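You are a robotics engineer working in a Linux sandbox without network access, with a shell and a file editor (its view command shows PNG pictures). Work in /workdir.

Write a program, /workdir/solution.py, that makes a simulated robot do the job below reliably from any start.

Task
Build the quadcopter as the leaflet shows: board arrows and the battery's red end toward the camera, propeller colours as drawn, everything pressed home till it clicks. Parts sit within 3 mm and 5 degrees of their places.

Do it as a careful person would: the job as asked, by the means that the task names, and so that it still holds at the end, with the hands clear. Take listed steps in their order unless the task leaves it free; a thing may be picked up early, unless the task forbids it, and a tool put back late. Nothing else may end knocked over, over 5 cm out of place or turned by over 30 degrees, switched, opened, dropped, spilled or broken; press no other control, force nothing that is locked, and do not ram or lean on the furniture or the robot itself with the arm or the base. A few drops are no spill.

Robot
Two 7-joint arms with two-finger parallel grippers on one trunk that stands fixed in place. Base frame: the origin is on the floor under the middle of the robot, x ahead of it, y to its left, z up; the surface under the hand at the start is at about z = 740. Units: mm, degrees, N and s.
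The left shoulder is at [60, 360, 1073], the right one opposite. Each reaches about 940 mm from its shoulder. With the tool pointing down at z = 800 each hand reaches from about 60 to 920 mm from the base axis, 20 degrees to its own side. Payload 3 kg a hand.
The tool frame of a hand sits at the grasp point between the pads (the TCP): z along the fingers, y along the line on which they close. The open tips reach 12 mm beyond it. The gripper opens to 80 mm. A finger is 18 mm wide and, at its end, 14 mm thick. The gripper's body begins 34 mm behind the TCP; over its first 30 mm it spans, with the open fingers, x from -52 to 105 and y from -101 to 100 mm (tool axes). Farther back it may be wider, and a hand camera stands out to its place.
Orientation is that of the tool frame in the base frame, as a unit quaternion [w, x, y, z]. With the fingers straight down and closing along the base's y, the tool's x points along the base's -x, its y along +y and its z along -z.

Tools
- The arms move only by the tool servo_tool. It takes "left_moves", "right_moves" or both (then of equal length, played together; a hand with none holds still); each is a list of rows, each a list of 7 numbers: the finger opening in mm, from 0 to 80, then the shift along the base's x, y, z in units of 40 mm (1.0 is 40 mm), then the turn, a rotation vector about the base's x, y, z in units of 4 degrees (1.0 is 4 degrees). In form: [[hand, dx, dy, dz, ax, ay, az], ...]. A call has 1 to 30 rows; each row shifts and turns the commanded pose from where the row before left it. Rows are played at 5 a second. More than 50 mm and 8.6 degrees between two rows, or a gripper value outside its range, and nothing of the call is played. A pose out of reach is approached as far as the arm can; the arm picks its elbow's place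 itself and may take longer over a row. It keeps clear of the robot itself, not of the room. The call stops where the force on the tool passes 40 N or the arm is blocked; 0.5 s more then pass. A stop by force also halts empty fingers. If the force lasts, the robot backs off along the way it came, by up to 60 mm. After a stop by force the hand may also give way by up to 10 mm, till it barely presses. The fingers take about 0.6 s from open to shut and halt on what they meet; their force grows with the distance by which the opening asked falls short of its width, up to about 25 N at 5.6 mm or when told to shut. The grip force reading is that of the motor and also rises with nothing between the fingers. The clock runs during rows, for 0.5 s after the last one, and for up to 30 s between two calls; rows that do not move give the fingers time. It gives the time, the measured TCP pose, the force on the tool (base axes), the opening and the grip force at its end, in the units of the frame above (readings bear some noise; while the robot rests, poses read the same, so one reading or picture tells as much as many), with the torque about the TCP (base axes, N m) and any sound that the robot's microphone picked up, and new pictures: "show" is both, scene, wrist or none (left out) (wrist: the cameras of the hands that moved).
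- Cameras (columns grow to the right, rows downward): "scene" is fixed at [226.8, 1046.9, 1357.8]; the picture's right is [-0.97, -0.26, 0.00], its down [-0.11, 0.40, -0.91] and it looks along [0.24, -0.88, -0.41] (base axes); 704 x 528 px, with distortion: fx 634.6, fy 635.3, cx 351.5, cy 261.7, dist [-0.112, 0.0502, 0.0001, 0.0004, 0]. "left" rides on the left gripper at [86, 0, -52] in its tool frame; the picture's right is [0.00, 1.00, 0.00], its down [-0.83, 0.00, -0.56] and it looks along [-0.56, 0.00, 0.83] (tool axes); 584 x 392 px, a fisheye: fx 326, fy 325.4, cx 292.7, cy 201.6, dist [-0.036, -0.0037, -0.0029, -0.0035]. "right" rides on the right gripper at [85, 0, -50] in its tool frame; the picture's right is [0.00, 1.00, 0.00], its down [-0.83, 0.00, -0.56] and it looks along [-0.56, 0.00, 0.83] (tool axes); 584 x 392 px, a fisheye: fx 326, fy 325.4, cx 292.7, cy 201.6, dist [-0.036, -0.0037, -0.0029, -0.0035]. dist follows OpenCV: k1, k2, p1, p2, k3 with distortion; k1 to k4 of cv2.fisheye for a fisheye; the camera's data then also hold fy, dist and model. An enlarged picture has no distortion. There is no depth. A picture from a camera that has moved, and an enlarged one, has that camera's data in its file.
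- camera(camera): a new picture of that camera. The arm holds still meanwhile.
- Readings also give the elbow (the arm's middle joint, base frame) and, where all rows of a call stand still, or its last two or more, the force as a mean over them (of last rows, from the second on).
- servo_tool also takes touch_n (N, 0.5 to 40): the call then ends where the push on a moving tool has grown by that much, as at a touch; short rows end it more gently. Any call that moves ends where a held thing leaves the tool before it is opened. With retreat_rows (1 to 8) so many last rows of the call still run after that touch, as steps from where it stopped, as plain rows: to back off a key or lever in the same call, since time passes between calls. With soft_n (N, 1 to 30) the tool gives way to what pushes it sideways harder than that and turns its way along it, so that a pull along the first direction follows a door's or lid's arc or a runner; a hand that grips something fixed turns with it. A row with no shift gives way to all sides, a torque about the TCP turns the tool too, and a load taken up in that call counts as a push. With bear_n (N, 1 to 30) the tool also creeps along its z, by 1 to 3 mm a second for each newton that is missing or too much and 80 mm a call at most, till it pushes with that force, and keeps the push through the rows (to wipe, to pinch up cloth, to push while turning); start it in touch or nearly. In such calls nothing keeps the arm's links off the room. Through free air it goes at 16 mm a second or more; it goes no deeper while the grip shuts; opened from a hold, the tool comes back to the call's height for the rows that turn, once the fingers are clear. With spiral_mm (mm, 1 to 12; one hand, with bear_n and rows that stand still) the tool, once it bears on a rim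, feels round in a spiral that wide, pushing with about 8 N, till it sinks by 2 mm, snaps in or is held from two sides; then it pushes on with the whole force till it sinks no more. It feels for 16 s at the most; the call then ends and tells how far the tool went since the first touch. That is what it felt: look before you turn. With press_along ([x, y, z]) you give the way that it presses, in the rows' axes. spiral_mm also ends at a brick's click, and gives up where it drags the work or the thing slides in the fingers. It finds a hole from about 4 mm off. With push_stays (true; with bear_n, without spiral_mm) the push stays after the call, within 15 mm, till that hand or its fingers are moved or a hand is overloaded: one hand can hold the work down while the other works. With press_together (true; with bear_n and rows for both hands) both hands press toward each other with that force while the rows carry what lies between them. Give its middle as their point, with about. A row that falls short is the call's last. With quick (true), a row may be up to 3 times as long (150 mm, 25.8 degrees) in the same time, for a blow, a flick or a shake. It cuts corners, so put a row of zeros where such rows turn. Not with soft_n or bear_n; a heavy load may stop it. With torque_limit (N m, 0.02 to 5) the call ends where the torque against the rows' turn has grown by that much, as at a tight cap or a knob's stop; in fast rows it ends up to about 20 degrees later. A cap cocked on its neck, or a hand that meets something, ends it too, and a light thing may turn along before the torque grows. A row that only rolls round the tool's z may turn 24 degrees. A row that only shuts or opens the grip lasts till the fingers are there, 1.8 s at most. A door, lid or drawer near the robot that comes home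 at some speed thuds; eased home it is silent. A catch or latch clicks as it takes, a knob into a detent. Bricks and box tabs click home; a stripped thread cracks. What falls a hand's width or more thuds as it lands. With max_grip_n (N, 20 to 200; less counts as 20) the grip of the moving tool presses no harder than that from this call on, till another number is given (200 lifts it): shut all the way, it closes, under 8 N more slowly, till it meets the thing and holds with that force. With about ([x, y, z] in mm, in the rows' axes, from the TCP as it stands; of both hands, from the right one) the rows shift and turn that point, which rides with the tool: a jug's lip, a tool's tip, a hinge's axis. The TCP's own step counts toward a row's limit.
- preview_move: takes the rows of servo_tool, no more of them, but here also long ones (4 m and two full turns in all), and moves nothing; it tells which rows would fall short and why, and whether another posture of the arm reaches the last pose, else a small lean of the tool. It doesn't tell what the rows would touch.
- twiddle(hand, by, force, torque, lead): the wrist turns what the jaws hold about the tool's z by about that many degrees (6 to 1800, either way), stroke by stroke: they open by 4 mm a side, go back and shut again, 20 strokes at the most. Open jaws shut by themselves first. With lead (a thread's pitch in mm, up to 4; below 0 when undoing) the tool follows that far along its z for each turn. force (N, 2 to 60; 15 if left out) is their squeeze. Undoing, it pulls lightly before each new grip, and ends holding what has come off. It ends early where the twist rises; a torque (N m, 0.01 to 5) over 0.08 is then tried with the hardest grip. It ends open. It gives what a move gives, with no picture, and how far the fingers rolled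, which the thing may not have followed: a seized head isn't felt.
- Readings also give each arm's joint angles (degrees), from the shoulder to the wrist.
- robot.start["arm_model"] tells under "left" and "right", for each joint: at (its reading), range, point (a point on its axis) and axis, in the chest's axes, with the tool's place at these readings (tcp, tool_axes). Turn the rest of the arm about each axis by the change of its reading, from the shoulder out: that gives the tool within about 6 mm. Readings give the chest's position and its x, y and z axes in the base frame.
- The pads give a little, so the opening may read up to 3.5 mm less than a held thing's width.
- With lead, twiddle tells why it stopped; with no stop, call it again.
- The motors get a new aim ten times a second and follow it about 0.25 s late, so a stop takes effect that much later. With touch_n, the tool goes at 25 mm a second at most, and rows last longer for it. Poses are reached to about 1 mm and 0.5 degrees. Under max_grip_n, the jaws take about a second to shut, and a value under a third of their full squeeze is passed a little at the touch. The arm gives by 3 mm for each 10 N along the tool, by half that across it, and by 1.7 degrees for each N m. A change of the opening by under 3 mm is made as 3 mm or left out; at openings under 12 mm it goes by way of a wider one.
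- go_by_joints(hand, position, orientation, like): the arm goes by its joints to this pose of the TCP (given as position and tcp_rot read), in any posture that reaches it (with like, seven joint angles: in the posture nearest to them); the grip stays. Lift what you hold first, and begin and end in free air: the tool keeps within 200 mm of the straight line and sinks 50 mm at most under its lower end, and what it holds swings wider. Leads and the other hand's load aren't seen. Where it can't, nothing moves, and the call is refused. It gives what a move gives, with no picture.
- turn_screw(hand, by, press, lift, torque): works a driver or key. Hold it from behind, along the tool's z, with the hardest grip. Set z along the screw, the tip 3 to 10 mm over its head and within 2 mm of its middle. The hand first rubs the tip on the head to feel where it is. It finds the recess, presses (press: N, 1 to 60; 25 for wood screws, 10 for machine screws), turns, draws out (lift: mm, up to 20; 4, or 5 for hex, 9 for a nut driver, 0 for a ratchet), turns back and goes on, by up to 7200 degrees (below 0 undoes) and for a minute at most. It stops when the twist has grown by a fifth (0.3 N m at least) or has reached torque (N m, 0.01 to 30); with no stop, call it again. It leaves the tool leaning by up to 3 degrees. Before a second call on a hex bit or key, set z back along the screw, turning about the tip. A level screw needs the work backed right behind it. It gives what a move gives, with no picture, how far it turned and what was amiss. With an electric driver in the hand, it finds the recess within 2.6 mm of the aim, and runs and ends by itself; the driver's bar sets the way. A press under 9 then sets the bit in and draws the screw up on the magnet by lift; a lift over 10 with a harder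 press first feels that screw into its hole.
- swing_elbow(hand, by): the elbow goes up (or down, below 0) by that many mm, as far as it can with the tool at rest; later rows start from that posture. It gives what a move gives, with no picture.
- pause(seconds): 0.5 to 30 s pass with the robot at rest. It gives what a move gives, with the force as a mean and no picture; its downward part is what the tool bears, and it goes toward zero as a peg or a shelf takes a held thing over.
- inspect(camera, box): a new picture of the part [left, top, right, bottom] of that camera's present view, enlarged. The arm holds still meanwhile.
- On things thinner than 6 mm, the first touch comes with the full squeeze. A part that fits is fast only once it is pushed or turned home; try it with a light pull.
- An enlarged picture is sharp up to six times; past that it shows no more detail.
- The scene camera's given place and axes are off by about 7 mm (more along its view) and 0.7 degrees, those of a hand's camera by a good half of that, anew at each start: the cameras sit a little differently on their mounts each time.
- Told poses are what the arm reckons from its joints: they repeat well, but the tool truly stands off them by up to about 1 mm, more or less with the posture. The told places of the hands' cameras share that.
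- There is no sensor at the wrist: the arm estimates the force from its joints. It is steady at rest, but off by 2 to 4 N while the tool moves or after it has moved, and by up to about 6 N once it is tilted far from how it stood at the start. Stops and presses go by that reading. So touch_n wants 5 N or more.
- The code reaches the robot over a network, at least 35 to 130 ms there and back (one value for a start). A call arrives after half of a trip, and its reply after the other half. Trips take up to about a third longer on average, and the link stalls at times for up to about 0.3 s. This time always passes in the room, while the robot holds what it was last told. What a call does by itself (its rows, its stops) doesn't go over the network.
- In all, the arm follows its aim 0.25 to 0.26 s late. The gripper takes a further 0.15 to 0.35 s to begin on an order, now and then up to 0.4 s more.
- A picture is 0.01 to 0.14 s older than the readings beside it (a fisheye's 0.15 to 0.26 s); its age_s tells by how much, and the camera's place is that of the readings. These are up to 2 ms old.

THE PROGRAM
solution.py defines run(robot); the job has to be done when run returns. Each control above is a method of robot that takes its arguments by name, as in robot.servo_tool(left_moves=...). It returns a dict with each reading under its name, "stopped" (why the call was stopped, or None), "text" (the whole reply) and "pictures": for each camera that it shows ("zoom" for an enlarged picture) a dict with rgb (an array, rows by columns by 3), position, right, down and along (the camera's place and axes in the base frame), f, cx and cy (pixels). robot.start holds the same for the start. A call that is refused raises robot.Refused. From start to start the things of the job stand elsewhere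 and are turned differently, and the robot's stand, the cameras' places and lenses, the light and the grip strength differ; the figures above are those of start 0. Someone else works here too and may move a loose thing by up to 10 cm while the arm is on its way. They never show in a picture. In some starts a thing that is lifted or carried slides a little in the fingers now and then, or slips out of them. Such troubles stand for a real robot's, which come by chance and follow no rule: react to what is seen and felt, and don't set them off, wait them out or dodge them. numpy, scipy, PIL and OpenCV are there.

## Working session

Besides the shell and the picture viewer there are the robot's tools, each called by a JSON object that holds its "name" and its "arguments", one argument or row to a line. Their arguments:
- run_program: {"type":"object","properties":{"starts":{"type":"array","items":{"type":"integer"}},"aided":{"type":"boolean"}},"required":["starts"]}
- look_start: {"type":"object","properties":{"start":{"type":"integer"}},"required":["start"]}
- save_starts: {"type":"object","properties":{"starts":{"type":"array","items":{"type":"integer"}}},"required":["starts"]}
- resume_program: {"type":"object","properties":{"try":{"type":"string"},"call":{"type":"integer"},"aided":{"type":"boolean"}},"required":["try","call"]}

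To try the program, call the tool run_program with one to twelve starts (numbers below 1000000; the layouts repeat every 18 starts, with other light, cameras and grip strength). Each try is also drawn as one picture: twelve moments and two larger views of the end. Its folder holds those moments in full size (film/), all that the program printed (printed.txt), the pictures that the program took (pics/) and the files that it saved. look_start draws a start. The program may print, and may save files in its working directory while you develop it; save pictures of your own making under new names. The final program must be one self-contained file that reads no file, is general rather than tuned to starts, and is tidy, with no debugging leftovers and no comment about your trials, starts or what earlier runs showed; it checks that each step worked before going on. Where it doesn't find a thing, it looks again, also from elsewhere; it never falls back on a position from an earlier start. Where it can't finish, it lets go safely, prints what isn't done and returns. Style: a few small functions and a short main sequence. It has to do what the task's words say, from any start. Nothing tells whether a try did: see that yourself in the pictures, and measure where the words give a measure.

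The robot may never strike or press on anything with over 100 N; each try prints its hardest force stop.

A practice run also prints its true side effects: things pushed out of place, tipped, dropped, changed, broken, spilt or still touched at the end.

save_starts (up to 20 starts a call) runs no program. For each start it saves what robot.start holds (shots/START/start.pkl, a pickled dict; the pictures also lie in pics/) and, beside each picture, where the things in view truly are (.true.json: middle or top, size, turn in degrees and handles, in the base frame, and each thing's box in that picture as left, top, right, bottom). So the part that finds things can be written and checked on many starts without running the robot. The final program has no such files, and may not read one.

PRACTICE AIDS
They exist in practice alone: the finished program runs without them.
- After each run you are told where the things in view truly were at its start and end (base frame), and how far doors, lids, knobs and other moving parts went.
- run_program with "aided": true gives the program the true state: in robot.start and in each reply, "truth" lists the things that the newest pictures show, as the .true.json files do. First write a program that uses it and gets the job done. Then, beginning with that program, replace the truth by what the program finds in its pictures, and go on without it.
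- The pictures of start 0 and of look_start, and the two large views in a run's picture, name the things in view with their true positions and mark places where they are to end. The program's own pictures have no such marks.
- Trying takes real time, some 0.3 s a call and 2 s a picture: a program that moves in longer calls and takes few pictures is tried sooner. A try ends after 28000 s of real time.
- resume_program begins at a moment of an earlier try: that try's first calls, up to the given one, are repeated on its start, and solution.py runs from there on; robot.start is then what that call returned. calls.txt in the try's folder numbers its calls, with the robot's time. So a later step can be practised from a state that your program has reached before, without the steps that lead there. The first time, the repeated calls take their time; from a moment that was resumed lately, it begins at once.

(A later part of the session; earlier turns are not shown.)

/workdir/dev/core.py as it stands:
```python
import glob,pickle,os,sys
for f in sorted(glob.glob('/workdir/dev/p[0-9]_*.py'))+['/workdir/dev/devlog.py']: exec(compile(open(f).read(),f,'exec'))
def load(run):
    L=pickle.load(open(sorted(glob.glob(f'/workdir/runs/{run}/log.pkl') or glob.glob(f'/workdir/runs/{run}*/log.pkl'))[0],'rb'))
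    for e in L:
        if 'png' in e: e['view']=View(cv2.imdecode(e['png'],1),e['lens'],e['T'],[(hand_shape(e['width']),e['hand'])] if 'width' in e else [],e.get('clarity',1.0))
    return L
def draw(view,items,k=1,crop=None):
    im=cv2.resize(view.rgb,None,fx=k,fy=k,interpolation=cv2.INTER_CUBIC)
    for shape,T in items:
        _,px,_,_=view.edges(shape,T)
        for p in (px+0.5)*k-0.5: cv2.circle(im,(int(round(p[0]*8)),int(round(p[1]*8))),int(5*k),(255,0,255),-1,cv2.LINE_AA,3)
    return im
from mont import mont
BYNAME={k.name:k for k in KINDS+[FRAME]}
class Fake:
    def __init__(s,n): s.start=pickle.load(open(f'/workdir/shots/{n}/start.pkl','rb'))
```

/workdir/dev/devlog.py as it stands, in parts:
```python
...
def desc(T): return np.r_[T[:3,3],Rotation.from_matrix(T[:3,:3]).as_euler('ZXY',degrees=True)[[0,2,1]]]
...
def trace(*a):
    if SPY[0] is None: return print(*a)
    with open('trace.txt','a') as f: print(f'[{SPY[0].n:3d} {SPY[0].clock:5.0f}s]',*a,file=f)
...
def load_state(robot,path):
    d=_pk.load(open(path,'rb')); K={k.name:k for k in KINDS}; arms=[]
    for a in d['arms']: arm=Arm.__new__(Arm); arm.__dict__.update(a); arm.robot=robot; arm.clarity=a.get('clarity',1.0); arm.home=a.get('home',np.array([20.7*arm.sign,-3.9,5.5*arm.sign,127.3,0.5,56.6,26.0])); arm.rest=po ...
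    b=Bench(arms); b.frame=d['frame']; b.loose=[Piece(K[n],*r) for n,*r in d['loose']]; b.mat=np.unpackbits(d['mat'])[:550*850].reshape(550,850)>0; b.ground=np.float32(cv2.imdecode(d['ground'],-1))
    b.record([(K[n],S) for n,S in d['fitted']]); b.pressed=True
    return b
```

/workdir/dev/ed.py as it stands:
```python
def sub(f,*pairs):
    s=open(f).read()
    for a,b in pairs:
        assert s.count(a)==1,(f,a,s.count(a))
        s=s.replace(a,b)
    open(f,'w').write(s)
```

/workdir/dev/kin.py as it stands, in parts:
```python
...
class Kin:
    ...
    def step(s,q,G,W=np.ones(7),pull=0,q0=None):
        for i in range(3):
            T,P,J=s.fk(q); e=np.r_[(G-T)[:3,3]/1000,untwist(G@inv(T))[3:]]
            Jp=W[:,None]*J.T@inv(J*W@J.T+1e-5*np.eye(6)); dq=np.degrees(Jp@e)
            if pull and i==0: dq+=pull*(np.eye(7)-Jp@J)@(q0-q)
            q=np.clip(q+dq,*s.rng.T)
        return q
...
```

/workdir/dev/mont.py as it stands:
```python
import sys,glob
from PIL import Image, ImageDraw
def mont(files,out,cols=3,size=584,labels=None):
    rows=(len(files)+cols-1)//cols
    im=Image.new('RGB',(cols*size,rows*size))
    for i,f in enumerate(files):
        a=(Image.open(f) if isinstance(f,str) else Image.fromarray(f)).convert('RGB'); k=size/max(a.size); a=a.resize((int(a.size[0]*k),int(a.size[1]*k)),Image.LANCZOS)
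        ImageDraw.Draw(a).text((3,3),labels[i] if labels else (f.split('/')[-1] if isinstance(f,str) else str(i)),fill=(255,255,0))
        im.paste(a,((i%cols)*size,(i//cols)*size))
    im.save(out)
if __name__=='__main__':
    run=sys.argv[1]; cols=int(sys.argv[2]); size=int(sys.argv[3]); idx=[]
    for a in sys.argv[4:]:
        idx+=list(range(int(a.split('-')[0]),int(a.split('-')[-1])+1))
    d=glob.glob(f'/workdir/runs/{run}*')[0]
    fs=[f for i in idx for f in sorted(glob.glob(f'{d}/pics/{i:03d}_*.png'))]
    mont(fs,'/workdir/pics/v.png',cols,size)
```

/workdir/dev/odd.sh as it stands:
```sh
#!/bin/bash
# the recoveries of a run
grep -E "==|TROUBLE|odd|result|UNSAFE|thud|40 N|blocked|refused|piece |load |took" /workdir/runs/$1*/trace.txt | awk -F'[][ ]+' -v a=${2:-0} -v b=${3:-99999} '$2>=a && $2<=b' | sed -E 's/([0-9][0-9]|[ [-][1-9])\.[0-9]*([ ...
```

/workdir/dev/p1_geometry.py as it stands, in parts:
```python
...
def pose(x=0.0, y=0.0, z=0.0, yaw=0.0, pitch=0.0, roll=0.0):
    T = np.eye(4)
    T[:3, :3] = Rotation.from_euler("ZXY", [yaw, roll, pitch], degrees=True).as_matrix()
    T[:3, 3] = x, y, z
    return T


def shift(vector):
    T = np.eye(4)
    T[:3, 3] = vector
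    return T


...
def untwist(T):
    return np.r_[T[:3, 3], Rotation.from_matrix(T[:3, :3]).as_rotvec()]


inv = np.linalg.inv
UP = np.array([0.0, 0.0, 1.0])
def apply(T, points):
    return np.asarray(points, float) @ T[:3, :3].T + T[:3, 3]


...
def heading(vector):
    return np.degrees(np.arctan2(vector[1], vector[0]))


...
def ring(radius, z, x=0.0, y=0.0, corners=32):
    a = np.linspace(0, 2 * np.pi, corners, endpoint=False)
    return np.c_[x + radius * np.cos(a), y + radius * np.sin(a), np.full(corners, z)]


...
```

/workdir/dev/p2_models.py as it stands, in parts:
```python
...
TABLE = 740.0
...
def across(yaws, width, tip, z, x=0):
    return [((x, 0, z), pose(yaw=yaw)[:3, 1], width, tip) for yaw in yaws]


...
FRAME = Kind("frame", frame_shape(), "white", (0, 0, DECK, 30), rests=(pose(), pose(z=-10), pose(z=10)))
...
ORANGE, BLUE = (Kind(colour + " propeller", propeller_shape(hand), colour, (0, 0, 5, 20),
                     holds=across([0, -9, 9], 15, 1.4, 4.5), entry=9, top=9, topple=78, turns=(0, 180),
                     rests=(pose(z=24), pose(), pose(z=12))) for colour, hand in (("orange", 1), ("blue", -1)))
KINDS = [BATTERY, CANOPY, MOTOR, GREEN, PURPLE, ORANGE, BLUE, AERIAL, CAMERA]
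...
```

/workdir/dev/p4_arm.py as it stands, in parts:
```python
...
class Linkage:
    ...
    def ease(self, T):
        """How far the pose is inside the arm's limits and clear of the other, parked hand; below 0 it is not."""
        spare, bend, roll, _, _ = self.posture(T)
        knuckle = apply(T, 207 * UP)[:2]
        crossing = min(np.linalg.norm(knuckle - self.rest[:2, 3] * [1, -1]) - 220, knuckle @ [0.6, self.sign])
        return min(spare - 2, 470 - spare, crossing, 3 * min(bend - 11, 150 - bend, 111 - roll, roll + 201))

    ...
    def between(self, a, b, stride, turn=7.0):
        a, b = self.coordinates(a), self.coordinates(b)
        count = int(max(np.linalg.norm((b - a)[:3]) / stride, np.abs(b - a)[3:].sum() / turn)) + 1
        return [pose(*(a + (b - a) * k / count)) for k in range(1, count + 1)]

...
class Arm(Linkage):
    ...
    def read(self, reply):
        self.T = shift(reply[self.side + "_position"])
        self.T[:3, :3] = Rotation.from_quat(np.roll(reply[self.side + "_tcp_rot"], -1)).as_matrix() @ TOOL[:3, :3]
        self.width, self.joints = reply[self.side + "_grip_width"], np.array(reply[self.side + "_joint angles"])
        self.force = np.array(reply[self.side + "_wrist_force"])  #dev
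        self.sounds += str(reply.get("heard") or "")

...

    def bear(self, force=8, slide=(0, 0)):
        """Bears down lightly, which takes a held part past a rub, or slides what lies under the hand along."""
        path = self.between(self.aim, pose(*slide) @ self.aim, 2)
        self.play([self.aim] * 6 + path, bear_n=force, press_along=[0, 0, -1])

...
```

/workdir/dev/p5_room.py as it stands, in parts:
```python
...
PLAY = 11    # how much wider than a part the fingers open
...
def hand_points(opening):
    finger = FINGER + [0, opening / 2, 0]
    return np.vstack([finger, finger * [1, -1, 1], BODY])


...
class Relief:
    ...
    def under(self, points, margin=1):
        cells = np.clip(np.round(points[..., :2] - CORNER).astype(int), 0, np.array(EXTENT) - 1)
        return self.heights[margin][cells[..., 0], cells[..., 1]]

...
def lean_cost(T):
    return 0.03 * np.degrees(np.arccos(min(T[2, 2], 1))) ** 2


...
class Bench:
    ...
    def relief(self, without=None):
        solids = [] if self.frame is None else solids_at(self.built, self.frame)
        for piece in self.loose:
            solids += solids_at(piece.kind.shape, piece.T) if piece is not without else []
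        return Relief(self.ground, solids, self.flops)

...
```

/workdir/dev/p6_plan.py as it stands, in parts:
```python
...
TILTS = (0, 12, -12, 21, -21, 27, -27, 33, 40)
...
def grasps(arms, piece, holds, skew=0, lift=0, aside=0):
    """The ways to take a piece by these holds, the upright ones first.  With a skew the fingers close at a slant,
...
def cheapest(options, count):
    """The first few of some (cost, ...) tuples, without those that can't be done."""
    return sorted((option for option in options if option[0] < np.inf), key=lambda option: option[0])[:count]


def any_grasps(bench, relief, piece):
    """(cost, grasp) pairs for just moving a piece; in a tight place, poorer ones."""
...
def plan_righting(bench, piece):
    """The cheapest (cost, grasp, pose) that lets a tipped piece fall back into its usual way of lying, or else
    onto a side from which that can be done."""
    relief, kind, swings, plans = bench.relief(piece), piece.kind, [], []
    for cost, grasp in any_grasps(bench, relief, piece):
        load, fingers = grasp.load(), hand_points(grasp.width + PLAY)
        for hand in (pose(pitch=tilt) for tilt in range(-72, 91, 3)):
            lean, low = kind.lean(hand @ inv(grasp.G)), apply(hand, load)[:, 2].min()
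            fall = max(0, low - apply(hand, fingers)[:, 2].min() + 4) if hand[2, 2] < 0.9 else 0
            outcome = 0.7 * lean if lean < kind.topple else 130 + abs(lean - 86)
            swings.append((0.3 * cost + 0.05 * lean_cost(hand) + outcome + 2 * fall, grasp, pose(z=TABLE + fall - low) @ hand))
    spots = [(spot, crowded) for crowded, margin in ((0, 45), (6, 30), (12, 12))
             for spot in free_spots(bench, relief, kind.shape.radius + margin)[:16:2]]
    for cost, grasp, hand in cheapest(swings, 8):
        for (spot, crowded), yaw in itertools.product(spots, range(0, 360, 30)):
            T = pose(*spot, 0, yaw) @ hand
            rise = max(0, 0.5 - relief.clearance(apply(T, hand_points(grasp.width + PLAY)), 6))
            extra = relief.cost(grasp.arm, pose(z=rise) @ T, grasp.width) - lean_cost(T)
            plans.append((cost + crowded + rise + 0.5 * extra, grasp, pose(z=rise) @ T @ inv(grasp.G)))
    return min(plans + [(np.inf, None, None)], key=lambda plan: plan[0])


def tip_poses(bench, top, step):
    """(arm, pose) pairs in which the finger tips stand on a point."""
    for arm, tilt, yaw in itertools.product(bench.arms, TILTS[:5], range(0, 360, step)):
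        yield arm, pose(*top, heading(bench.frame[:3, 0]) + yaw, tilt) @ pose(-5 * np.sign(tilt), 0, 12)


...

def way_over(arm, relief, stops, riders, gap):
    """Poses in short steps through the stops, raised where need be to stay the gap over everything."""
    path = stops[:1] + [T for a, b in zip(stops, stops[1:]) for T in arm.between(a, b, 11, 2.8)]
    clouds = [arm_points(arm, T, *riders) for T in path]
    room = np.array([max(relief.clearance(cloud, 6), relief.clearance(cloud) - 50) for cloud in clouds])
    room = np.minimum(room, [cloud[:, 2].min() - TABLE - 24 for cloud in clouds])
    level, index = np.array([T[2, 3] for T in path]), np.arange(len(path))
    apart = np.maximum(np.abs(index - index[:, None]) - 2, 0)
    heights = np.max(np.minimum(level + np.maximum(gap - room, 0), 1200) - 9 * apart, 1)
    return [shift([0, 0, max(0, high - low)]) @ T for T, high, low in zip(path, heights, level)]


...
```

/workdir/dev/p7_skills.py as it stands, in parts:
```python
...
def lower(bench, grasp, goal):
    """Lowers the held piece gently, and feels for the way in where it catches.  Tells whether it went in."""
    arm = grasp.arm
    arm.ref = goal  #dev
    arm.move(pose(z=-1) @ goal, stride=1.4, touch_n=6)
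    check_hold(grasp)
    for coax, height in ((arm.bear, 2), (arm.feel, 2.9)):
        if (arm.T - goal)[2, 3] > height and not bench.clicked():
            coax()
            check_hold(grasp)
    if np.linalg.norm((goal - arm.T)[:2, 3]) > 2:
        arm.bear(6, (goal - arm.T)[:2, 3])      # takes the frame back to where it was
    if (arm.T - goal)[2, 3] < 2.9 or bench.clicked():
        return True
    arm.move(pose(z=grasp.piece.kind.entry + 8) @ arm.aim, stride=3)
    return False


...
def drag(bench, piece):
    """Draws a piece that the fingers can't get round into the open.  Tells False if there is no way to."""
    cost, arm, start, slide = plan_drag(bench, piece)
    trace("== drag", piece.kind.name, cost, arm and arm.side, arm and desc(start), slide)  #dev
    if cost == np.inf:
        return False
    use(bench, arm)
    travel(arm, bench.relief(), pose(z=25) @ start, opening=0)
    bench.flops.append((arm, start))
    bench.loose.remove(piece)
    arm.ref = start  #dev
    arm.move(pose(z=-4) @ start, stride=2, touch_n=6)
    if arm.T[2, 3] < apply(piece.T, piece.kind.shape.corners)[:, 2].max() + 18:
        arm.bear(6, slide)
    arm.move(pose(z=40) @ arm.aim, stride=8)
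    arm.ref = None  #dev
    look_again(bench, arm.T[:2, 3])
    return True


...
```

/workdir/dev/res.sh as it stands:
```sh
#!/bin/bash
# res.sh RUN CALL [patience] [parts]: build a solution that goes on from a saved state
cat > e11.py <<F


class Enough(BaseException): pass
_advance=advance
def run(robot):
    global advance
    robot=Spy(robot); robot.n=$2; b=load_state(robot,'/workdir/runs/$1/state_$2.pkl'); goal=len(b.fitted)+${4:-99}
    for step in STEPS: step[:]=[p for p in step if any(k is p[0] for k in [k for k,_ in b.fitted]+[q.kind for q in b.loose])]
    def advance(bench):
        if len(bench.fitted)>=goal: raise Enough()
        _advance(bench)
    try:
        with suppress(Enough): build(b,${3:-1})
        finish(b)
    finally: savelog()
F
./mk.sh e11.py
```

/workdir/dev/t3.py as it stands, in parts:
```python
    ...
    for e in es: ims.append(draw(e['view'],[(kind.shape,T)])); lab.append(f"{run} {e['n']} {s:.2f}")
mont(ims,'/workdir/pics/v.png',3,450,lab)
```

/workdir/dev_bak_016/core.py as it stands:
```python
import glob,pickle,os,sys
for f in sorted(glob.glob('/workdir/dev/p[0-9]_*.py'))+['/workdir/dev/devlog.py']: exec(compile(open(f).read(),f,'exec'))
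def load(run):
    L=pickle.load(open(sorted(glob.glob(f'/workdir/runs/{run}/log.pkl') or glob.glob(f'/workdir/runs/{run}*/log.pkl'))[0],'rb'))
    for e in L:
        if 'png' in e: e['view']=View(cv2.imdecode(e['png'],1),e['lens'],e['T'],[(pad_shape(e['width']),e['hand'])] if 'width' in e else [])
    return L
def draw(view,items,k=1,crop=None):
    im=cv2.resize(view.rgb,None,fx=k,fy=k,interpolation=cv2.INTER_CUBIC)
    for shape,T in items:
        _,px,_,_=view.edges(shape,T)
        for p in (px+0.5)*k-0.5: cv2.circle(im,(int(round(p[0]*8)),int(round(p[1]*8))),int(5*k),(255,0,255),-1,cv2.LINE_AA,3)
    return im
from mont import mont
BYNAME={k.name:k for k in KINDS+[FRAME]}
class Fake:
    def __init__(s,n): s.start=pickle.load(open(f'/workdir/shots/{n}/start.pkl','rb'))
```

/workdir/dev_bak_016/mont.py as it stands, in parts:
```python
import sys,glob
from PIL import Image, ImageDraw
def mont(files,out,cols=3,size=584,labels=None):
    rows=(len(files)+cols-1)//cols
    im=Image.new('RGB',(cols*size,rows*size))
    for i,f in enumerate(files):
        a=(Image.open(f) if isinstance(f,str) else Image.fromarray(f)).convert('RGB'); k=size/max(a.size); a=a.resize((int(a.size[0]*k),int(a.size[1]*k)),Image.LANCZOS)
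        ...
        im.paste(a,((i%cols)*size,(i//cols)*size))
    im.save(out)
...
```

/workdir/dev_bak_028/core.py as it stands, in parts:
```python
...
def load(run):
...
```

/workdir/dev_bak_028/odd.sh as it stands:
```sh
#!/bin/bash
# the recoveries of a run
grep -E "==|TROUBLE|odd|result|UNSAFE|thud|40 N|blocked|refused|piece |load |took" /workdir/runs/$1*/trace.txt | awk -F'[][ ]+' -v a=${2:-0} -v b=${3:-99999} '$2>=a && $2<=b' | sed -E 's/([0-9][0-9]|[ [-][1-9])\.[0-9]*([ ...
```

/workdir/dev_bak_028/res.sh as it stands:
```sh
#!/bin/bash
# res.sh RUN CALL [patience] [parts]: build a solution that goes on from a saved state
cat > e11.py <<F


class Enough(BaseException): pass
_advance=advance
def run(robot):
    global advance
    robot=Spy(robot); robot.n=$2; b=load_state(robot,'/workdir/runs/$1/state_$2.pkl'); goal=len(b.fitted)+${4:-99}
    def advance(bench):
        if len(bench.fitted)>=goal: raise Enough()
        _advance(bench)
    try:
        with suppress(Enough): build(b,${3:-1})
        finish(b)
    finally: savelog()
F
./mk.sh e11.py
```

```bash
cd /workdir/dev; for r in 036_start43 036_start44 036_start37; do echo "# $r"; ./odd.sh $r 700 | grep -E "propeller|TROUBLE|UNSAFE" | grep -vE "load |piece |test drop|result" | cut -c1-135 | uniq | tail -22; done
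```

```text
# 036_start43
[990] == right orange propeller 75 right [726 -82 756 149 -27 -2] [680 -240 788 90 75 0. ] lean 178 78
[1006] == blue propeller 16 left [643 320 765 16 0. -0.01] [548 215 789 -21 0.12 -0.07]
[1044] == relay orange propeller 54 right [661 -207 753 65 0. -0.04] [710 -90 753 155 0. -0.04] lean 0 0
[1059] == orange propeller 31 left [709 -89 755 -24 -12 0.04] [694 182 791 -21 -11 0.23]
[1069] == DROP orange propeller 18 27 [698 99 854 -22 -12 0.19]
[1081] odd orange propeller 0.32 [694 98 757 -40 -172 52]
[1097] odd orange propeller 0.79 [512 54 776 167 -0.01 1]
[1101] odd orange propeller 0.4 [688 65 739 7 1 3]
[1109] odd orange propeller 0.78 [688 64 749 5 179 2]
[1109] == drag orange propeller inf None None None
[1109] TROUBLE the orange propeller is out of sight or reach [604 118 ]
[1113] == drag orange propeller inf None None None
[1113] TROUBLE the orange propeller is out of sight or reach [604 118]
[1117] == drag orange propeller inf None None None
[1117] TROUBLE the orange propeller is out of sight or reach [604 118]
[1121] == drag orange propeller inf None None None
[1121] TROUBLE the orange propeller is out of sight or reach [604 118]
[1125] == drag orange propeller inf None None None
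[1125] TROUBLE the orange propeller is out of sight or reach [604 118]
[1129] == drag orange propeller inf None None None
[1129] TROUBLE the orange propeller is out of sight or reach [604 118]
[1133] == GIVE UP orange propeller 
# 036_start44
[997] odd orange propeller 0.33 [630 42 762 -115 -26 47]
[1001] odd orange propeller 0.34 [594 70 753 7 14 47]
[1005] odd orange propeller 0.85 [649 -103 759 96 89 74]
[1005] == drag orange propeller 48 left [649 -99 779 -90 0. 0. ] [-34 9 0. ]
[1019] odd orange propeller 0.76 [682 194 776 -150 -0.12 1 ]
[1023] odd orange propeller 0.83 [626 -95 759 95 90 74]
[1023] == drag orange propeller 33 right [625 -91 778 59 0. 0. ] [-34 9 0. ]
[1037] odd orange propeller 0.35 [611 69 756 7 -166 42]
[1041] odd orange propeller 0.83 [601 -87 759 97 88 74]
[1041] == drag orange propeller 21 right [601 -83 779 89 0. 0. ] [-36 0. 0.]
[1054] odd orange propeller 0.31 [597 79 766 160 -150 16 ]
[1058] odd orange propeller 0.83 [575 -87 759 98 87 74]
[1058] == drag orange propeller 13 right [575 -82 778 59 0. 0. ] [-34 9 0. ]
[1071] odd orange propeller 0.33 [605 38 768 30 174 70]
[1075] odd orange propeller 0.83 [550 -78 759 97 87 74]
[1075] == drag orange propeller 9 right [549 -74 779 89 0. 0. ] [-25 25 0. ]
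[1087] odd orange propeller 0.85 [522 -60 755 -142 -170 24]
[1087] == right orange propeller 156 right [519 -56 765 37 -21 -24] [560 -240 789 60 78 0. ] lean 154 90
[1094] TROUBLE the orange propeller is not in the fingers [519 -57 ]
[1104] odd orange propeller 0.86 [524 -68 755 35 171 -24]
[1104] == right orange propeller 75 right [523 -63 764 -144 -21 24] [560 -240 788 60 75 0. ] lean 154 75
[1122] == GIVE UP orange propeller 
# 036_start37
[880] == blue propeller 51 right [736 -230 779 90 -12 -0.01] [753 52 791 106 -11 -0.03]
[890] == DROP blue propeller 12 28 [743 -105 810 97 -11 0. ]
[903] odd blue propeller 0.83 [731 -117 744 -89 9 -0.39]
[903] == drag blue propeller 169 right [731 -118 766 37 0. 0. ] [18 -31 0. ]
[915] odd blue propeller 0.83 [735 -120 743 -85 9 4]
[915] == drag blue propeller 174 right [733 -121 766 7 12 0. ] [18 -31 0. ]
[927] odd blue propeller 0.86 [736 -139 739 -82 0.43 1]
[927] == relay blue propeller 175 right [735 -146 759 -91 40 1] [529 173 759 -91 40 1] lean 2 2
[937] TROUBLE the blue propeller is not in the fingers [734 -146]
[946] odd blue propeller 0.85 [739 -134 739 -75 0.48 1]
[946] == drag blue propeller 165 right [734 -136 760 -22 0. 0. ] [-9 34 0. ]
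[958] odd blue propeller 0.72 [732 -101 739 104 -0.11 -1]
[958] == drag blue propeller 165 right [726 -103 760 157 0. 0. ] [9 -34 0. ]
[970] odd blue propeller 0.85 [742 -132 739 -75 0.18 1]
[970] == drag blue propeller 273 right [741 -132 760 -22 0. 0. ] [-18 31 0. ]
[982] odd blue propeller 0.7 [726 -102 739 104 0.3 -1]
[982] == drag blue propeller 226 right [734 -131 760 67 -21 0. ] [25 -25 0. ]
[994] odd blue propeller 0.35 [753 -98 756 -168 126 67]
[1004] odd blue propeller 0.78 [607 -118 776 96 -0.11 -1]
[1008] odd blue propeller 0.29 [634 411 756 -167 -5 48]
[1030] odd blue propeller 0.77 [727 -104 740 -56 -0.41 1]
[1030] == GIVE UP blue propeller 
```

```bash
cd /workdir/dev; cat > odd.py <<'E'
from core import *
ims=[]
for arg in sys.argv[2:]:
    run,ns=arg.split(':'); L=load(run)
    for n in ns.split(','):
        n,k=(n+'/0').split('/')[:2]
        e=[e for e in L if e['n']==int(n) and e['fit'] is not None][int(k)]
        name=e['tag'].split(' ',1)[-1]
        im=draw(e['view'],[(BYNAME.get(name,FRAME).shape,e['fit'])]); s=390/max(im.shape[:2]); im=cv2.resize(im,None,fx=s,fy=s,interpolation=cv2.INTER_AREA); c=np.zeros((390,390,3),np.uint8); c[:im.shape[0],:im.shape[1]]=im; cv2.putText(c,f"{run} {e['n']} {e['support']:.2f}",(4,14),0,0.5,(255,255,0)); ims.append(c)
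c=int(sys.argv[1])
while len(ims)%c: ims.append(ims[0]*0)
cv2.imwrite('/workdir/pics/v.png',np.vstack([np.hstack(ims[i:i+c]) for i in range(0,len(ims),c)])[...,::-1])
E
python3 odd.py 4 036_start43:1109,1109/1 036_start44:1005,1075,1087 036_start37:903,903/1,927,946,958,970,1030
```

```text
(no output)
```

View /workdir/pics/v.png

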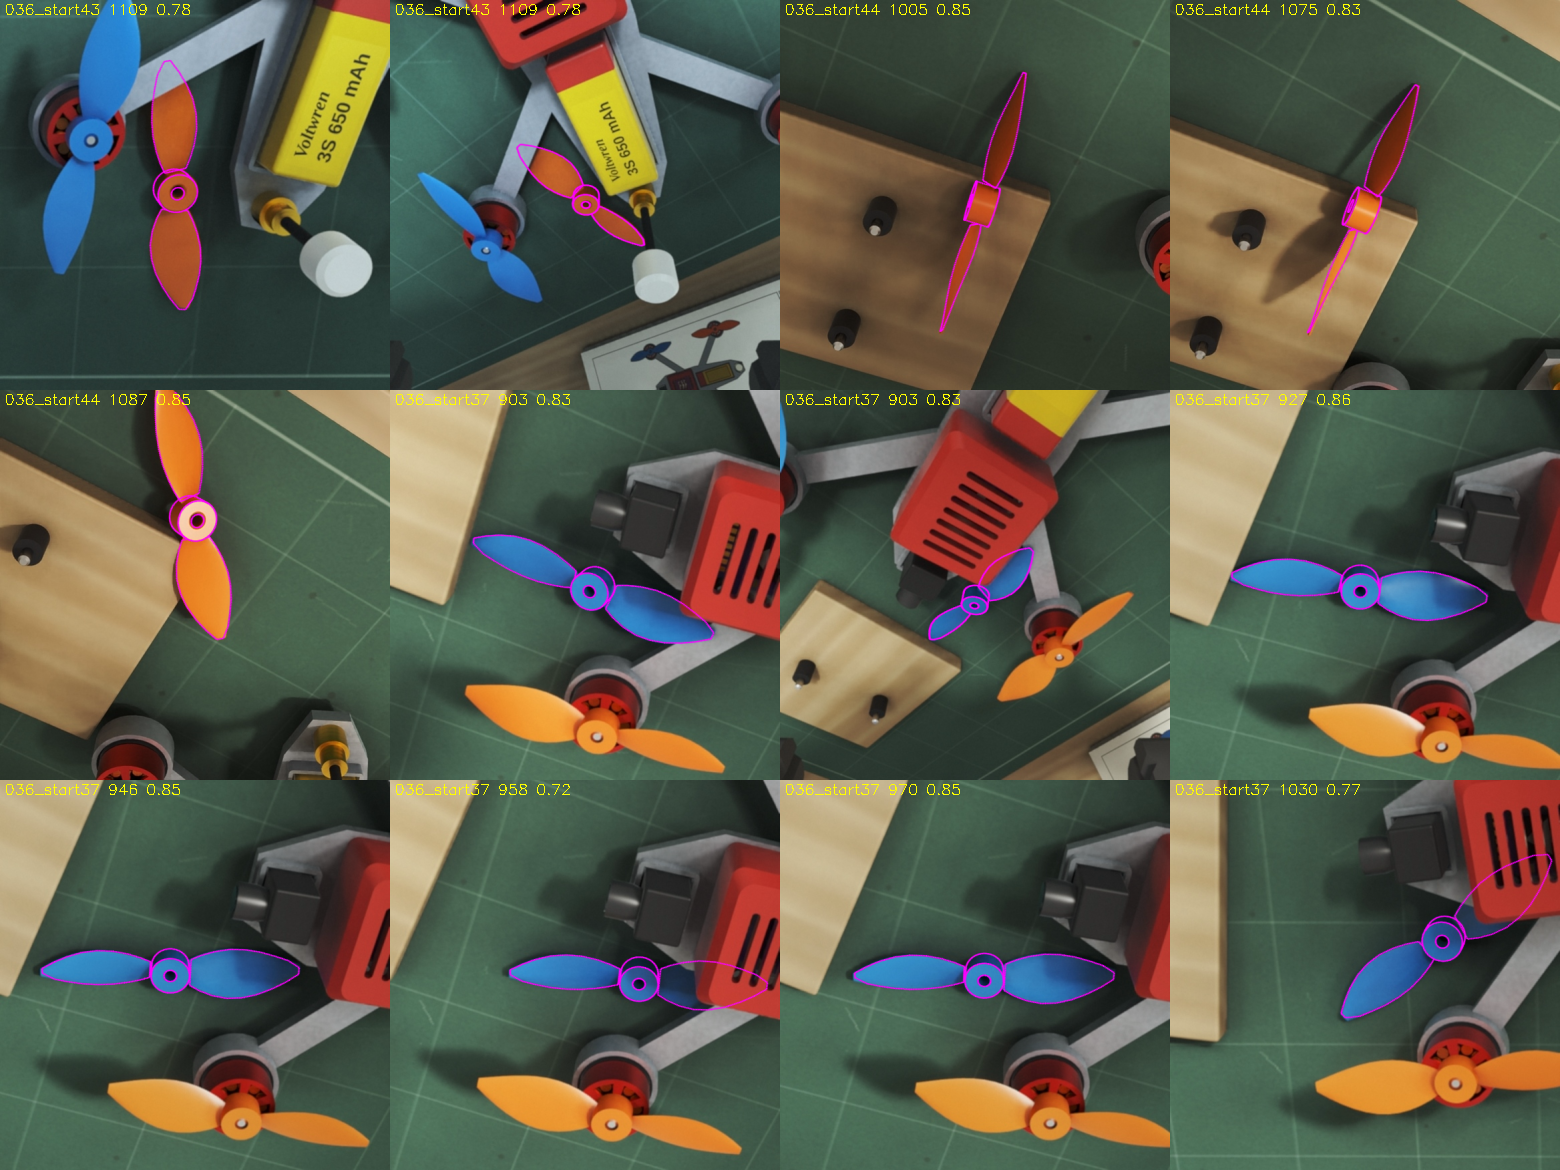

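```bash
cd /workdir/dev; cat > t7.py <<'E'
from core import *
for f in ['036_start37/state_903','036_start37/state_927','036_start37/state_946','036_start37/state_970','036_start43/state_1109']:
    b=load_state(None,'/workdir/runs/'+f+'.pkl')
    for p in b.loose:
        if p.rests:
            r=b.relief(p); out=[]
            for skew,lift in itertools.product((0,12,-12,24,-24),(0,3)):
              for g in grasps(b.arms,p,p.kind.holds,skew,lift):
                T=p.T@g.G
                if g.arm.ease(T)<0: continue
                pts=np.vstack([hand_points(g.width),hand_points(g.width+PLAY)]); w=apply(T,pts); c=w[:,2]-r.under(w); k=c.argmin()
                out.append((round(c[k],1),skew,lift,desc(T)[2:].round().tolist(),pts[k].round().tolist(),float(r.under(w)[k])))
            print(f,desc(p.T).round(1)); [print('   ',o) for o in sorted(out,reverse=True)[:4]]
E
python3 t7.py
```

```text
036_start37/state_903 [ 731.6 -117.7  744.3  -89.5    9.6   -0.4]
    (np.float64(-16.6), 0, 3, [761.0, -98.0, 40.0, -2.0], [-4.0, 35.0, 8.0], 784.8412475585938)
    (np.float64(-18.2), 0, 3, [761.0, 82.0, -27.0, 2.0], [0.0, -35.0, 8.0], 784.8412475585938)
    (np.float64(-18.2), 0, 3, [761.0, -98.0, 27.0, -2.0], [0.0, 35.0, 8.0], 784.8412475585938)
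    (np.float64(-18.2), 0, 3, [760.0, 82.0, -21.0, 2.0], [0.0, -35.0, 8.0], 784.8412475585938)
036_start37/state_927 [ 736.1 -139.3  739.9  -82.4    0.4    1.6]
    (np.float64(-10.7), -24, 3, [759.0, 65.0, -28.0, -1.0], [0.0, 40.0, 8.0], 775.7705688476562)
    (np.float64(-10.7), -24, 3, [759.0, -115.0, 28.0, 1.0], [0.0, -40.0, 8.0], 775.7705688476562)
    (np.float64(-10.9), -24, 3, [759.0, -115.0, 34.0, 1.0], [0.0, -40.0, 8.0], 775.7705688476562)
    (np.float64(-12.0), -24, 3, [759.0, 65.0, -22.0, -1.0], [-4.0, 40.0, 8.0], 775.7705688476562)
036_start37/state_946 [ 739.9 -134.8  739.4  -75.5    0.5    1.6]
    (np.float64(-33.8), 24, 3, [759.0, -42.0, 39.0, 2.0], [9.0, 30.0, -4.0], 784.497314453125)
    (np.float64(-34.2), 24, 3, [759.0, 138.0, 34.0, -2.0], [-1.0, -33.0, -12.0], 784.497314453125)
    (np.float64(-35.2), 24, 3, [759.0, -42.0, 32.0, 2.0], [9.0, 33.0, -6.0], 784.497314453125)
    (np.float64(-35.2), 24, 3, [758.0, 138.0, 28.0, -2.0], [-1.0, -33.0, -12.0], 784.497314453125)
036_start37/state_970 [ 742.1 -132.3  739.6  -75.5    0.2    1.3]
    (np.float64(-35.0), 24, 3, [759.0, 137.0, 41.0, -1.0], [55.0, 3.0, 38.0], 786.9924926757812)
    (np.float64(-35.1), 24, 3, [759.0, 137.0, 28.0, -1.0], [-1.0, -30.0, -12.0], 784.4423217773438)
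    (np.float64(-35.1), 24, 3, [759.0, 137.0, 28.0, -1.0], [-1.0, -30.0, -12.0], 784.4423217773438)
    (np.float64(-35.6), 24, 3, [759.0, 137.0, 34.0, -1.0], [1.0, -33.0, -12.0], 784.4423217773438)
036_start43/state_1109 [688.8  65.  749.8   5.3 179.5   2.1]
    (np.float64(-28.9), 24, 3, [760.0, 38.0, -22.0, 2.0], [-4.0, 30.0, -12.0], 776.7687377929688)
    (np.float64(-28.9), 24, 3, [760.0, 38.0, -22.0, 2.0], [-4.0, 30.0, -12.0], 776.7687377929688)
    (np.float64(-28.9), 24, 3, [760.0, -142.0, 22.0, -2.0], [4.0, -30.0, -12.0], 776.7687377929688)
    (np.float64(-28.9), 24, 3, [760.0, -142.0, 22.0, -2.0], [4.0, -30.0, -12.0], 776.7687377929688)
```

```bash
cd /workdir/dev; cat > /tmp/e.py <<'E'
import sys,re; sys.path.insert(0,'/workdir/dev')
from ed import sub
s=open('p6_plan.py').read()
a=s.index('def tip_poses('); b=s.index('def way_over(')
s=s[:a]+'''def tip_poses(bench, top, step, tilts):
    """(arm, pose) pairs in which the finger tips stand on a point."""
    for arm, tilt, yaw in itertools.product(bench.arms, tilts, range(0, 360, step)):
        yield arm, pose(*top, heading(bench.frame[:3, 0]) + yaw, tilt) @ pose(-5 * np.sign(tilt), 0, 12)


def plan_press(bench, kind, seat):
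    """The cheapest (cost, arm, pose of the hand) for pressing on a fitted part."""
    relief, options = bench.relief(), []
    for arm, T in tip_poses(bench, apply(bench.frame @ seat, [0, 0, kind.top]), 15, TILTS[:5]):
        detour = np.linalg.norm((T - arm.T)[:3, 3]) / 10 + np.linalg.norm(untwist(inv(T) @ arm.T)[3:]) * 15
        options.append((relief.cost(arm, pose(z=2) @ T, 12) + lean_cost(T) + detour, arm, T))
    return min(options, key=lambda option: option[0])


def ways_out(relief, piece):
    """(cost, motions) pairs for sliding and turning a piece on the table; the motions lead there step by step."""
    shape = piece.kind.shape
    points, middle = apply(piece.T, shape.points), apply(piece.T, shape.middle)
    disc = np.vstack([ring(shape.radius + margin, 0) for margin in (-10, 5, 20, 35)])
    for slide, turn in itertools.product(np.r_[ring(36, 0, corners=24), ring(70, 0, corners=24)], (0, -25, 25, -50, 50)):
        motions = [pose(*middle + share * slide, share * turn) @ shift(-middle) for share in (0.25, 0.5, 0.75, 1)]
        rubs = np.mean([relief.under(apply(M, points)) > points[:, 2] + 1 for M in motions])
        end = middle + slide
        visits = sum(np.linalg.norm(T[:2, 3] - end[:2]) < 25 for _, T in relief.flops)
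        yield (700 * rubs + 150 * np.mean(relief.under(disc + end) > TABLE) + np.linalg.norm(end[:2] - [520, 0]) / 6
               + 60 * visits + abs(turn) / 8, motions)


def plan_drag(bench, piece):
    """The cheapest (cost, arm, start, end) for drawing a piece into the open under the finger tips."""
    relief, shape, options = bench.relief(piece), piece.kind.shape, [(np.inf, None, None, None)]
    points, ways = apply(piece.T, shape.points), cheapest(ways_out(relief, piece), 30)
    sides = np.diag(np.ptp(shape.corners, axis=0))
    for offset in np.r_[[[0, 0, 0]], 0.3 * sides, -0.3 * sides, 0.42 * sides[:1], -0.42 * sides[:1]]:
        spot = apply(piece.T, shape.middle + offset)
        top = np.max(points[np.linalg.norm((points - spot)[:, :2], axis=1) < 9, 2], initial=spot[2])
        starts = cheapest(((relief.cost(arm, T, 0) + np.linalg.norm(offset), arm, T)
                           for arm, T in tip_poses(bench, [*spot[:2], top], 30, (0, 20, -20, 45))), 12)
        for (cost, arm, T), (extra, motions) in itertools.product(starts, ways):
            if cost + extra < options[-1][0]:
                total = cost + extra + np.mean([relief.cost(arm, M @ T, 0) for M in motions])
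                options += [(total, arm, T, motions[-1] @ T)] * bool(total < options[-1][0])
    return options[-1]


'''+s[b:]
open('p6_plan.py','w').write(s)
sub('p6_plan.py',
('''    relief, shape, options = bench.relief(piece), piece.kind.shape, [(np.inf, None, None, None)]
    points, ways''','''    relief, shape, best = bench.relief(piece), piece.kind.shape, (np.inf, None, None, None)
    points, ways'''),
('''            if cost + extra < options[-1][0]:
                total = cost + extra + np.mean([relief.cost(arm, M @ T, 0) for M in motions])
                options += [(total, arm, T, motions[-1] @ T)] * bool(total < options[-1][0])
    return options[-1]
''','''            if cost + extra < best[0]:
                total = cost + extra + np.mean([relief.cost(arm, M @ T, 0) for M in motions])
                best = min(best, (total, arm, T, motions[-1] @ T), key=lambda option: option[0])
    return best
'''),
('''    relief, kind, swings, plans = bench.relief(piece), piece.kind, [], []
    for cost, grasp in any_grasps(bench, relief, piece):
        load, fingers = grasp.load(), hand_points(grasp.width + PLAY)
        for hand in (pose(pitch=tilt) for tilt in range(-72, 91, 3)):
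            lean, low = kind.lean(hand @ inv(grasp.G)), apply(hand, load)[:, 2].min()
            fall = max(0, low - apply(hand, fingers)[:, 2].min() + 4) if hand[2, 2] < 0.9 else 0
''','''    relief, kind, swings, plans = bench.relief(piece), piece.kind, [], []
    hands = [pose(pitch=tilt) for tilt in range(-72, 91, 3)] + [pose(roll=tilt) for tilt in (-40, -30, 30, 40)]
    for cost, grasp in any_grasps(bench, relief, piece):
        load, fingers = grasp.load(), hand_points(grasp.width + PLAY)
        for hand in hands:
            lean, low = kind.lean(hand @ inv(grasp.G)), apply(hand, load)[:, 2].min()
            fall = max(0, low - apply(hand, fingers)[:, 2].min() + 4) if hand[2, 2] < 0.9 else 0
'''))
sub('p2_models.py',
('''                     holds=across([0, -9, 9], 15, 1.4, 4.5), entry=9, top=9, topple=78, turns=(0, 180),
                     rests=(pose(z=24), pose(), pose(z=12))) for colour, hand in (("orange", 1), ("blue", -1)))''',
'''                     holds=across([0, -9, 9], 15, 1.4, 4.5), spare=[((0, 0, 4.5), UP, 9, 2)],
                     entry=9, top=9, topple=78, turns=(0, 180), rests=(pose(z=24), pose(), pose(z=12)))
                for colour, hand in (("orange", 1), ("blue", -1)))'''))
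sub('p4_arm.py',
('''    def bear(self, force=8, slide=(0, 0)):
        """Bears down lightly, which takes a held part past a rub, or slides what lies under the hand along."""
        path = self.between(self.aim, pose(*slide) @ self.aim, 2)
''','''    def bear(self, force=8, motion=pose()):
        """Bears down lightly, which takes a held part past a rub, or moves what lies under the hand along."""
        path = self.between(self.aim, motion @ self.aim, 3.1, 2.5)
'''))
sub('p7_skills.py',
('''        arm.bear(6, (goal - arm.T)[:2, 3])      # takes''','''        arm.bear(6, pose(*(goal - arm.T)[:2, 3]))      # takes'''),
('''    cost, arm, start, slide = plan_drag(bench, piece)
    trace("== drag", piece.kind.name, cost, arm and arm.side, arm and desc(start), slide)  #dev''','''    cost, arm, start, end = plan_drag(bench, piece)
    trace("== drag", piece.kind.name, cost, arm and arm.side, arm and desc(start), arm and desc(end))  #dev'''),
('arm.bear(6, slide)','arm.bear(6, end @ inv(start))'))
E
python3 /tmp/e.py;  cat > t6.py <<'E'
from core import *
import time
for f in ['036_start37/state_903','036_start37/state_927','036_start37/state_946','036_start37/state_958','036_start43/state_1109','036_start44/state_1005','032_start52/state_158','032_start52/state_272','032_start52/state_1114','032_start52/state_1203','028_start45/state_620','028_start45/state_632','025_start3/state_87']:
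    b=load_state(None,'/workdir/runs/'+f+'.pkl')
    for p in b.loose:
        if p.rests:
            t=time.process_time(); c,arm,T,E=plan_drag(b,p); print(f,p.kind.name,desc(p.T).round(),round(c,0),arm and (arm.side,desc(T).round().tolist(),(desc(E)-desc(T))[[0,1,3]].round().tolist()),round(time.process_time()-t,1), 'grasps',len(any_grasps(b,b.relief(p),p)))
            if p.kind.lean(p.T)>17:
                c,g,T=plan_righting(b,p)
                if g: print('     right',round(c),g.arm.side,desc(p.T@g.G).round(),desc(T@g.G).round(),round(p.kind.lean(T)),round(apply(T,p.kind.shape.points)[:,2].min()))
E
python3 t6.py
```

```text
036_start37/state_903 blue propeller [ 732. -118.  744.  -90.   10.   -0.] 128.0 ('right', [726.0, -119.0, 766.0, -22.0, 0.0, 0.0], [28.0, -30.0, 50.0]) 0.7 grasps 0
036_start37/state_927 blue propeller [ 736. -139.  740.  -82.    0.    2.] 169.0 ('right', [730.0, -140.0, 761.0, -22.0, 0.0, 0.0], [0.0, 36.0, 0.0]) 1.9 grasps 1
036_start37/state_946 blue propeller [ 740. -135.  739.  -75.    0.    2.] 172.0 ('right', [734.0, -136.0, 760.0, -22.0, 0.0, 0.0], [-9.0, 35.0, 0.0]) 2.1 grasps 0
036_start37/state_958 blue propeller [ 732. -102.  739.  104.   -0.   -1.] 173.0 ('right', [726.0, -103.0, 761.0, -22.0, 0.0, 0.0], [19.0, -33.0, 25.0]) 0.6 grasps 0
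036_start43/state_1109 orange propeller [689.  65. 750.   5. 180.   2.] inf None 0.5 grasps 0
036_start44/state_1005 orange propeller [ 650. -104.  759.   96.   89.   75.] 31.0 ('right', [649.0, -99.0, 779.0, 60.0, 0.0, 0.0], [-68.0, 18.0, 0.0]) 0.8 grasps 12
     right 53 right [650. -99. 765.   6.  12.   0.] [ 560. -240.  769.   -0.    0.   30.] 60 740
032_start52/state_158 purple board [627.  57. 750. 115. 180.  -0.] 15.0 ('right', [627.0, 57.0, 757.0, 40.0, 0.0, 0.0], [-68.0, -18.0, 0.0]) 0.7 grasps 0
032_start52/state_272 camera [669.  -8. 749.  58. -91.   0.] 53.0 ('right', [663.0, -17.0, 780.0, 71.0, 0.0, 0.0], [49.0, -49.0, -25.0]) 0.6 grasps 0
032_start52/state_1114 orange propeller [619. -62. 746. -45.  -6. -24.] 35.0 ('right', [617.0, -64.0, 770.0, 73.0, 0.0, 0.0], [-61.0, 35.0, 0.0]) 0.7 grasps 0
032_start52/state_1203 orange propeller [619. -62. 746. -45.  -6. -24.] 89.0 ('right', [598.0, -40.0, 767.0, 12.0, 0.0, 0.0], [-68.0, 18.0, 0.0]) 0.8 grasps 0
028_start45/state_620 orange propeller [556. 195. 759. 143.  89.  74.] 46.0 ('left', [553.0, 198.0, 778.0, -60.0, 0.0, 0.0], [-18.0, -68.0, 0.0]) 1.0 grasps 2
     right 67 left [ 553.  198.  765. -128.    0.   -0.] [440. 150. 769.  -0.   0. -30.] 60 747
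028_start45/state_632 orange propeller [ 527.  193.  754. -126. -172.   26.] 50.0 ('left', [529.0, 193.0, 770.0, -60.0, 0.0, 0.0], [-18.0, -68.0, 0.0]) 3.9 grasps 0
025_start3/state_87 green board [687. -13. 753.  46. -10. -32.] 30.0 ('right', [685.0, -12.0, 777.0, 85.0, 0.0, 0.0], [-49.0, 49.0, 0.0]) 0.8 grasps 0
```

```bash
cd /workdir/dev; cat > t7.py <<'E'
from core import *
b=load_state(None,'/workdir/runs/036_start43/state_1109.pkl'); p=[p for p in b.loose if p.rests][0]; r=b.relief(p); shape=p.kind.shape; points=apply(p.T,shape.points)
for off in (43,30,-30,-43):
    spot=apply(p.T,shape.middle+[off,0,0]); top=np.max(points[np.linalg.norm((points-spot)[:,:2],axis=1)<9,2],initial=spot[2]); out=[]
    for arm,T in tip_poses(b,[*spot[:2],top],15,(0,20,-20,33,45,60,-45)):
        if min(arm.ease(T),arm.ease(pose(z=50)@T))<0: continue
        pts=np.vstack([hand_points(0),hand_points(PLAY)]); w=apply(T,pts); c=w[:,2]-r.under(w); k=c.argmin()
        out.append((round(float(c[k]),1),arm.side,desc(T).round().tolist(),pts[k].round().tolist(),round(float(r.under(w)[k]))))
    print(spot,len(out)); [print('   ',o) for o in sorted(out,reverse=True)[:4]]
h=r.heights[1]; im=np.clip((h[400:720,780:1180]-740)*2.8,0,255).astype(np.uint8); im=cv2.applyColorMap(im,cv2.COLORMAP_TURBO)
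for q in points: im[int(q[0]-550),int(q[1]+120)]=255
cv2.imwrite('/workdir/pics/v.png',cv2.resize(im[::-1,::-1],None,fx=2,fy=2,interpolation=0))
E
python3 t7.py
```

```text
[645.96  61.16 744.98] 209
    (-9.3, 'right', [646.0, 61.0, 758.0, 77.0, 0.0, 0.0], [-6.0, 0.0, -12.0], 756)
    (-9.3, 'left', [646.0, 61.0, 758.0, 77.0, 0.0, 0.0], [-6.0, 0.0, -12.0], 756)
    (-9.3, 'left', [646.0, 61.0, 758.0, -103.0, 0.0, 0.0], [1.0, 0.0, -12.0], 756)
    (-9.8, 'right', [646.0, 62.0, 759.0, 92.0, -20.0, -0.0], [-6.0, 0.0, -12.0], 756)
[658.9   62.36 745.08] 204
    (-11.1, 'right', [659.0, 63.0, 758.0, 92.0, -20.0, -0.0], [-6.0, 12.0, -12.0], 756)
    (-11.1, 'right', [659.0, 63.0, 758.0, -88.0, 20.0, 0.0], [6.0, -12.0, -12.0], 756)
    (-11.1, 'left', [659.0, 63.0, 758.0, -88.0, 20.0, 0.0], [6.0, -12.0, -12.0], 756)
    (-11.1, 'left', [659.0, 63.0, 758.0, -103.0, 20.0, 0.0], [6.0, -15.0, -12.0], 756)
[718.64  67.88 745.56] 182
    (5.1, 'left', [718.0, 68.0, 759.0, 2.0, 20.0, 0.0], [6.0, 0.0, -12.0], 740)
    (-0.7, 'right', [719.0, 68.0, 759.0, 77.0, -20.0, 0.0], [-53.0, 10.0, 46.0], 784)
    (-7.7, 'right', [718.0, 68.0, 759.0, -58.0, 20.0, 0.0], [-53.0, -10.0, 46.0], 828)
    (-7.7, 'left', [718.0, 68.0, 759.0, -43.0, 20.0, 0.0], [-53.0, -3.0, 46.0], 828)
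[731.59  69.08 745.67] 174
    (7.1, 'left', [731.0, 69.0, 761.0, 17.0, 20.0, 0.0], [6.0, 0.0, -12.0], 740)
    (-7.8, 'right', [732.0, 70.0, 761.0, 92.0, -20.0, -0.0], [-22.0, -104.0, 31.0], 790)
    (-7.8, 'right', [732.0, 70.0, 761.0, -88.0, 20.0, 0.0], [22.0, 104.0, 31.0], 790)
    (-7.8, 'left', [732.0, 70.0, 761.0, -88.0, 20.0, 0.0], [22.0, 104.0, 31.0], 790)
```

View /workdir/pics/v.png

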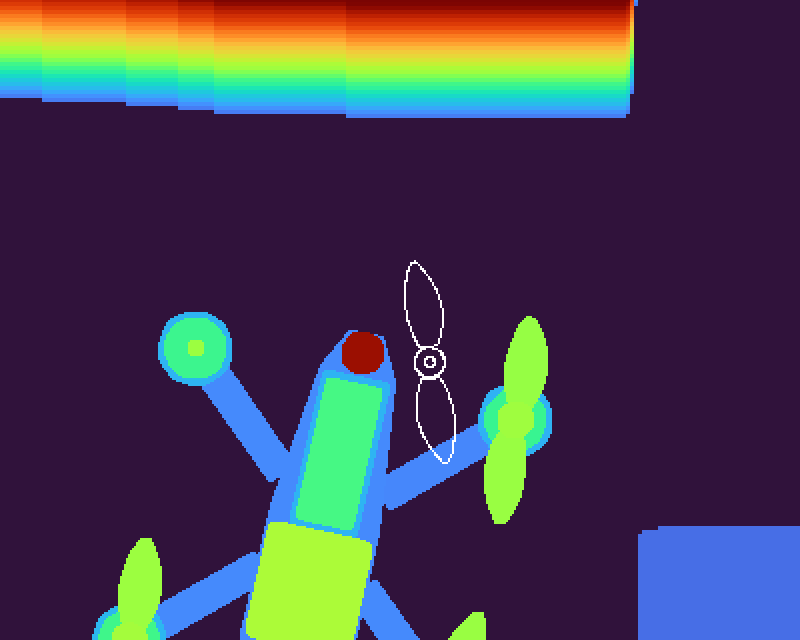

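```bash
cd /workdir/dev; sed -i 's/tip_poses(bench, \[\*spot\[:2\], top\], 30, (0, 20, -20, 45))), 12)/tip_poses(bench, [*spot[:2], top], 15, (0, 12, 22, -20, 45))), 20)/; s/cheapest(ways_out(relief, piece), 30)/cheapest(ways_out(relief, piece), 60)/' p6_plan.py; python3 t6.py | head -5 | cut -c1-200; ./res.sh 036_start44 1005 3 1
```

```text
036_start37/state_903 blue propeller [ 732. -118.  744.  -90.   10.   -0.] 128.0 ('right', [726.0, -119.0, 766.0, -22.0, 0.0, 0.0], [28.0, -30.0, 50.0]) 1.7 grasps 0
036_start37/state_927 blue propeller [ 736. -139.  740.  -82.    0.    2.] 163.0 ('right', [736.0, -139.0, 761.0, -7.0, 0.0, 0.0], [-9.0, 35.0, 0.0]) 3.8 grasps 1
036_start37/state_946 blue propeller [ 740. -135.  739.  -75.    0.    2.] 172.0 ('right', [734.0, -136.0, 760.0, -22.0, 0.0, 0.0], [-9.0, 35.0, 0.0]) 5.8 grasps 0
036_start37/state_958 blue propeller [ 732. -102.  739.  104.   -0.   -1.] 163.0 ('right', [726.0, -103.0, 761.0, -7.0, 0.0, 0.0], [19.0, -33.0, 25.0]) 1.3 grasps 0
036_start43/state_1109 orange propeller [689.  65. 750.   5. 180.   2.] 156.0 ('left', [729.0, 69.0, 760.0, 2.0, 12.0, 0.0], [29.0, 26.0, 25.0]) 1.5 grasps 0
```

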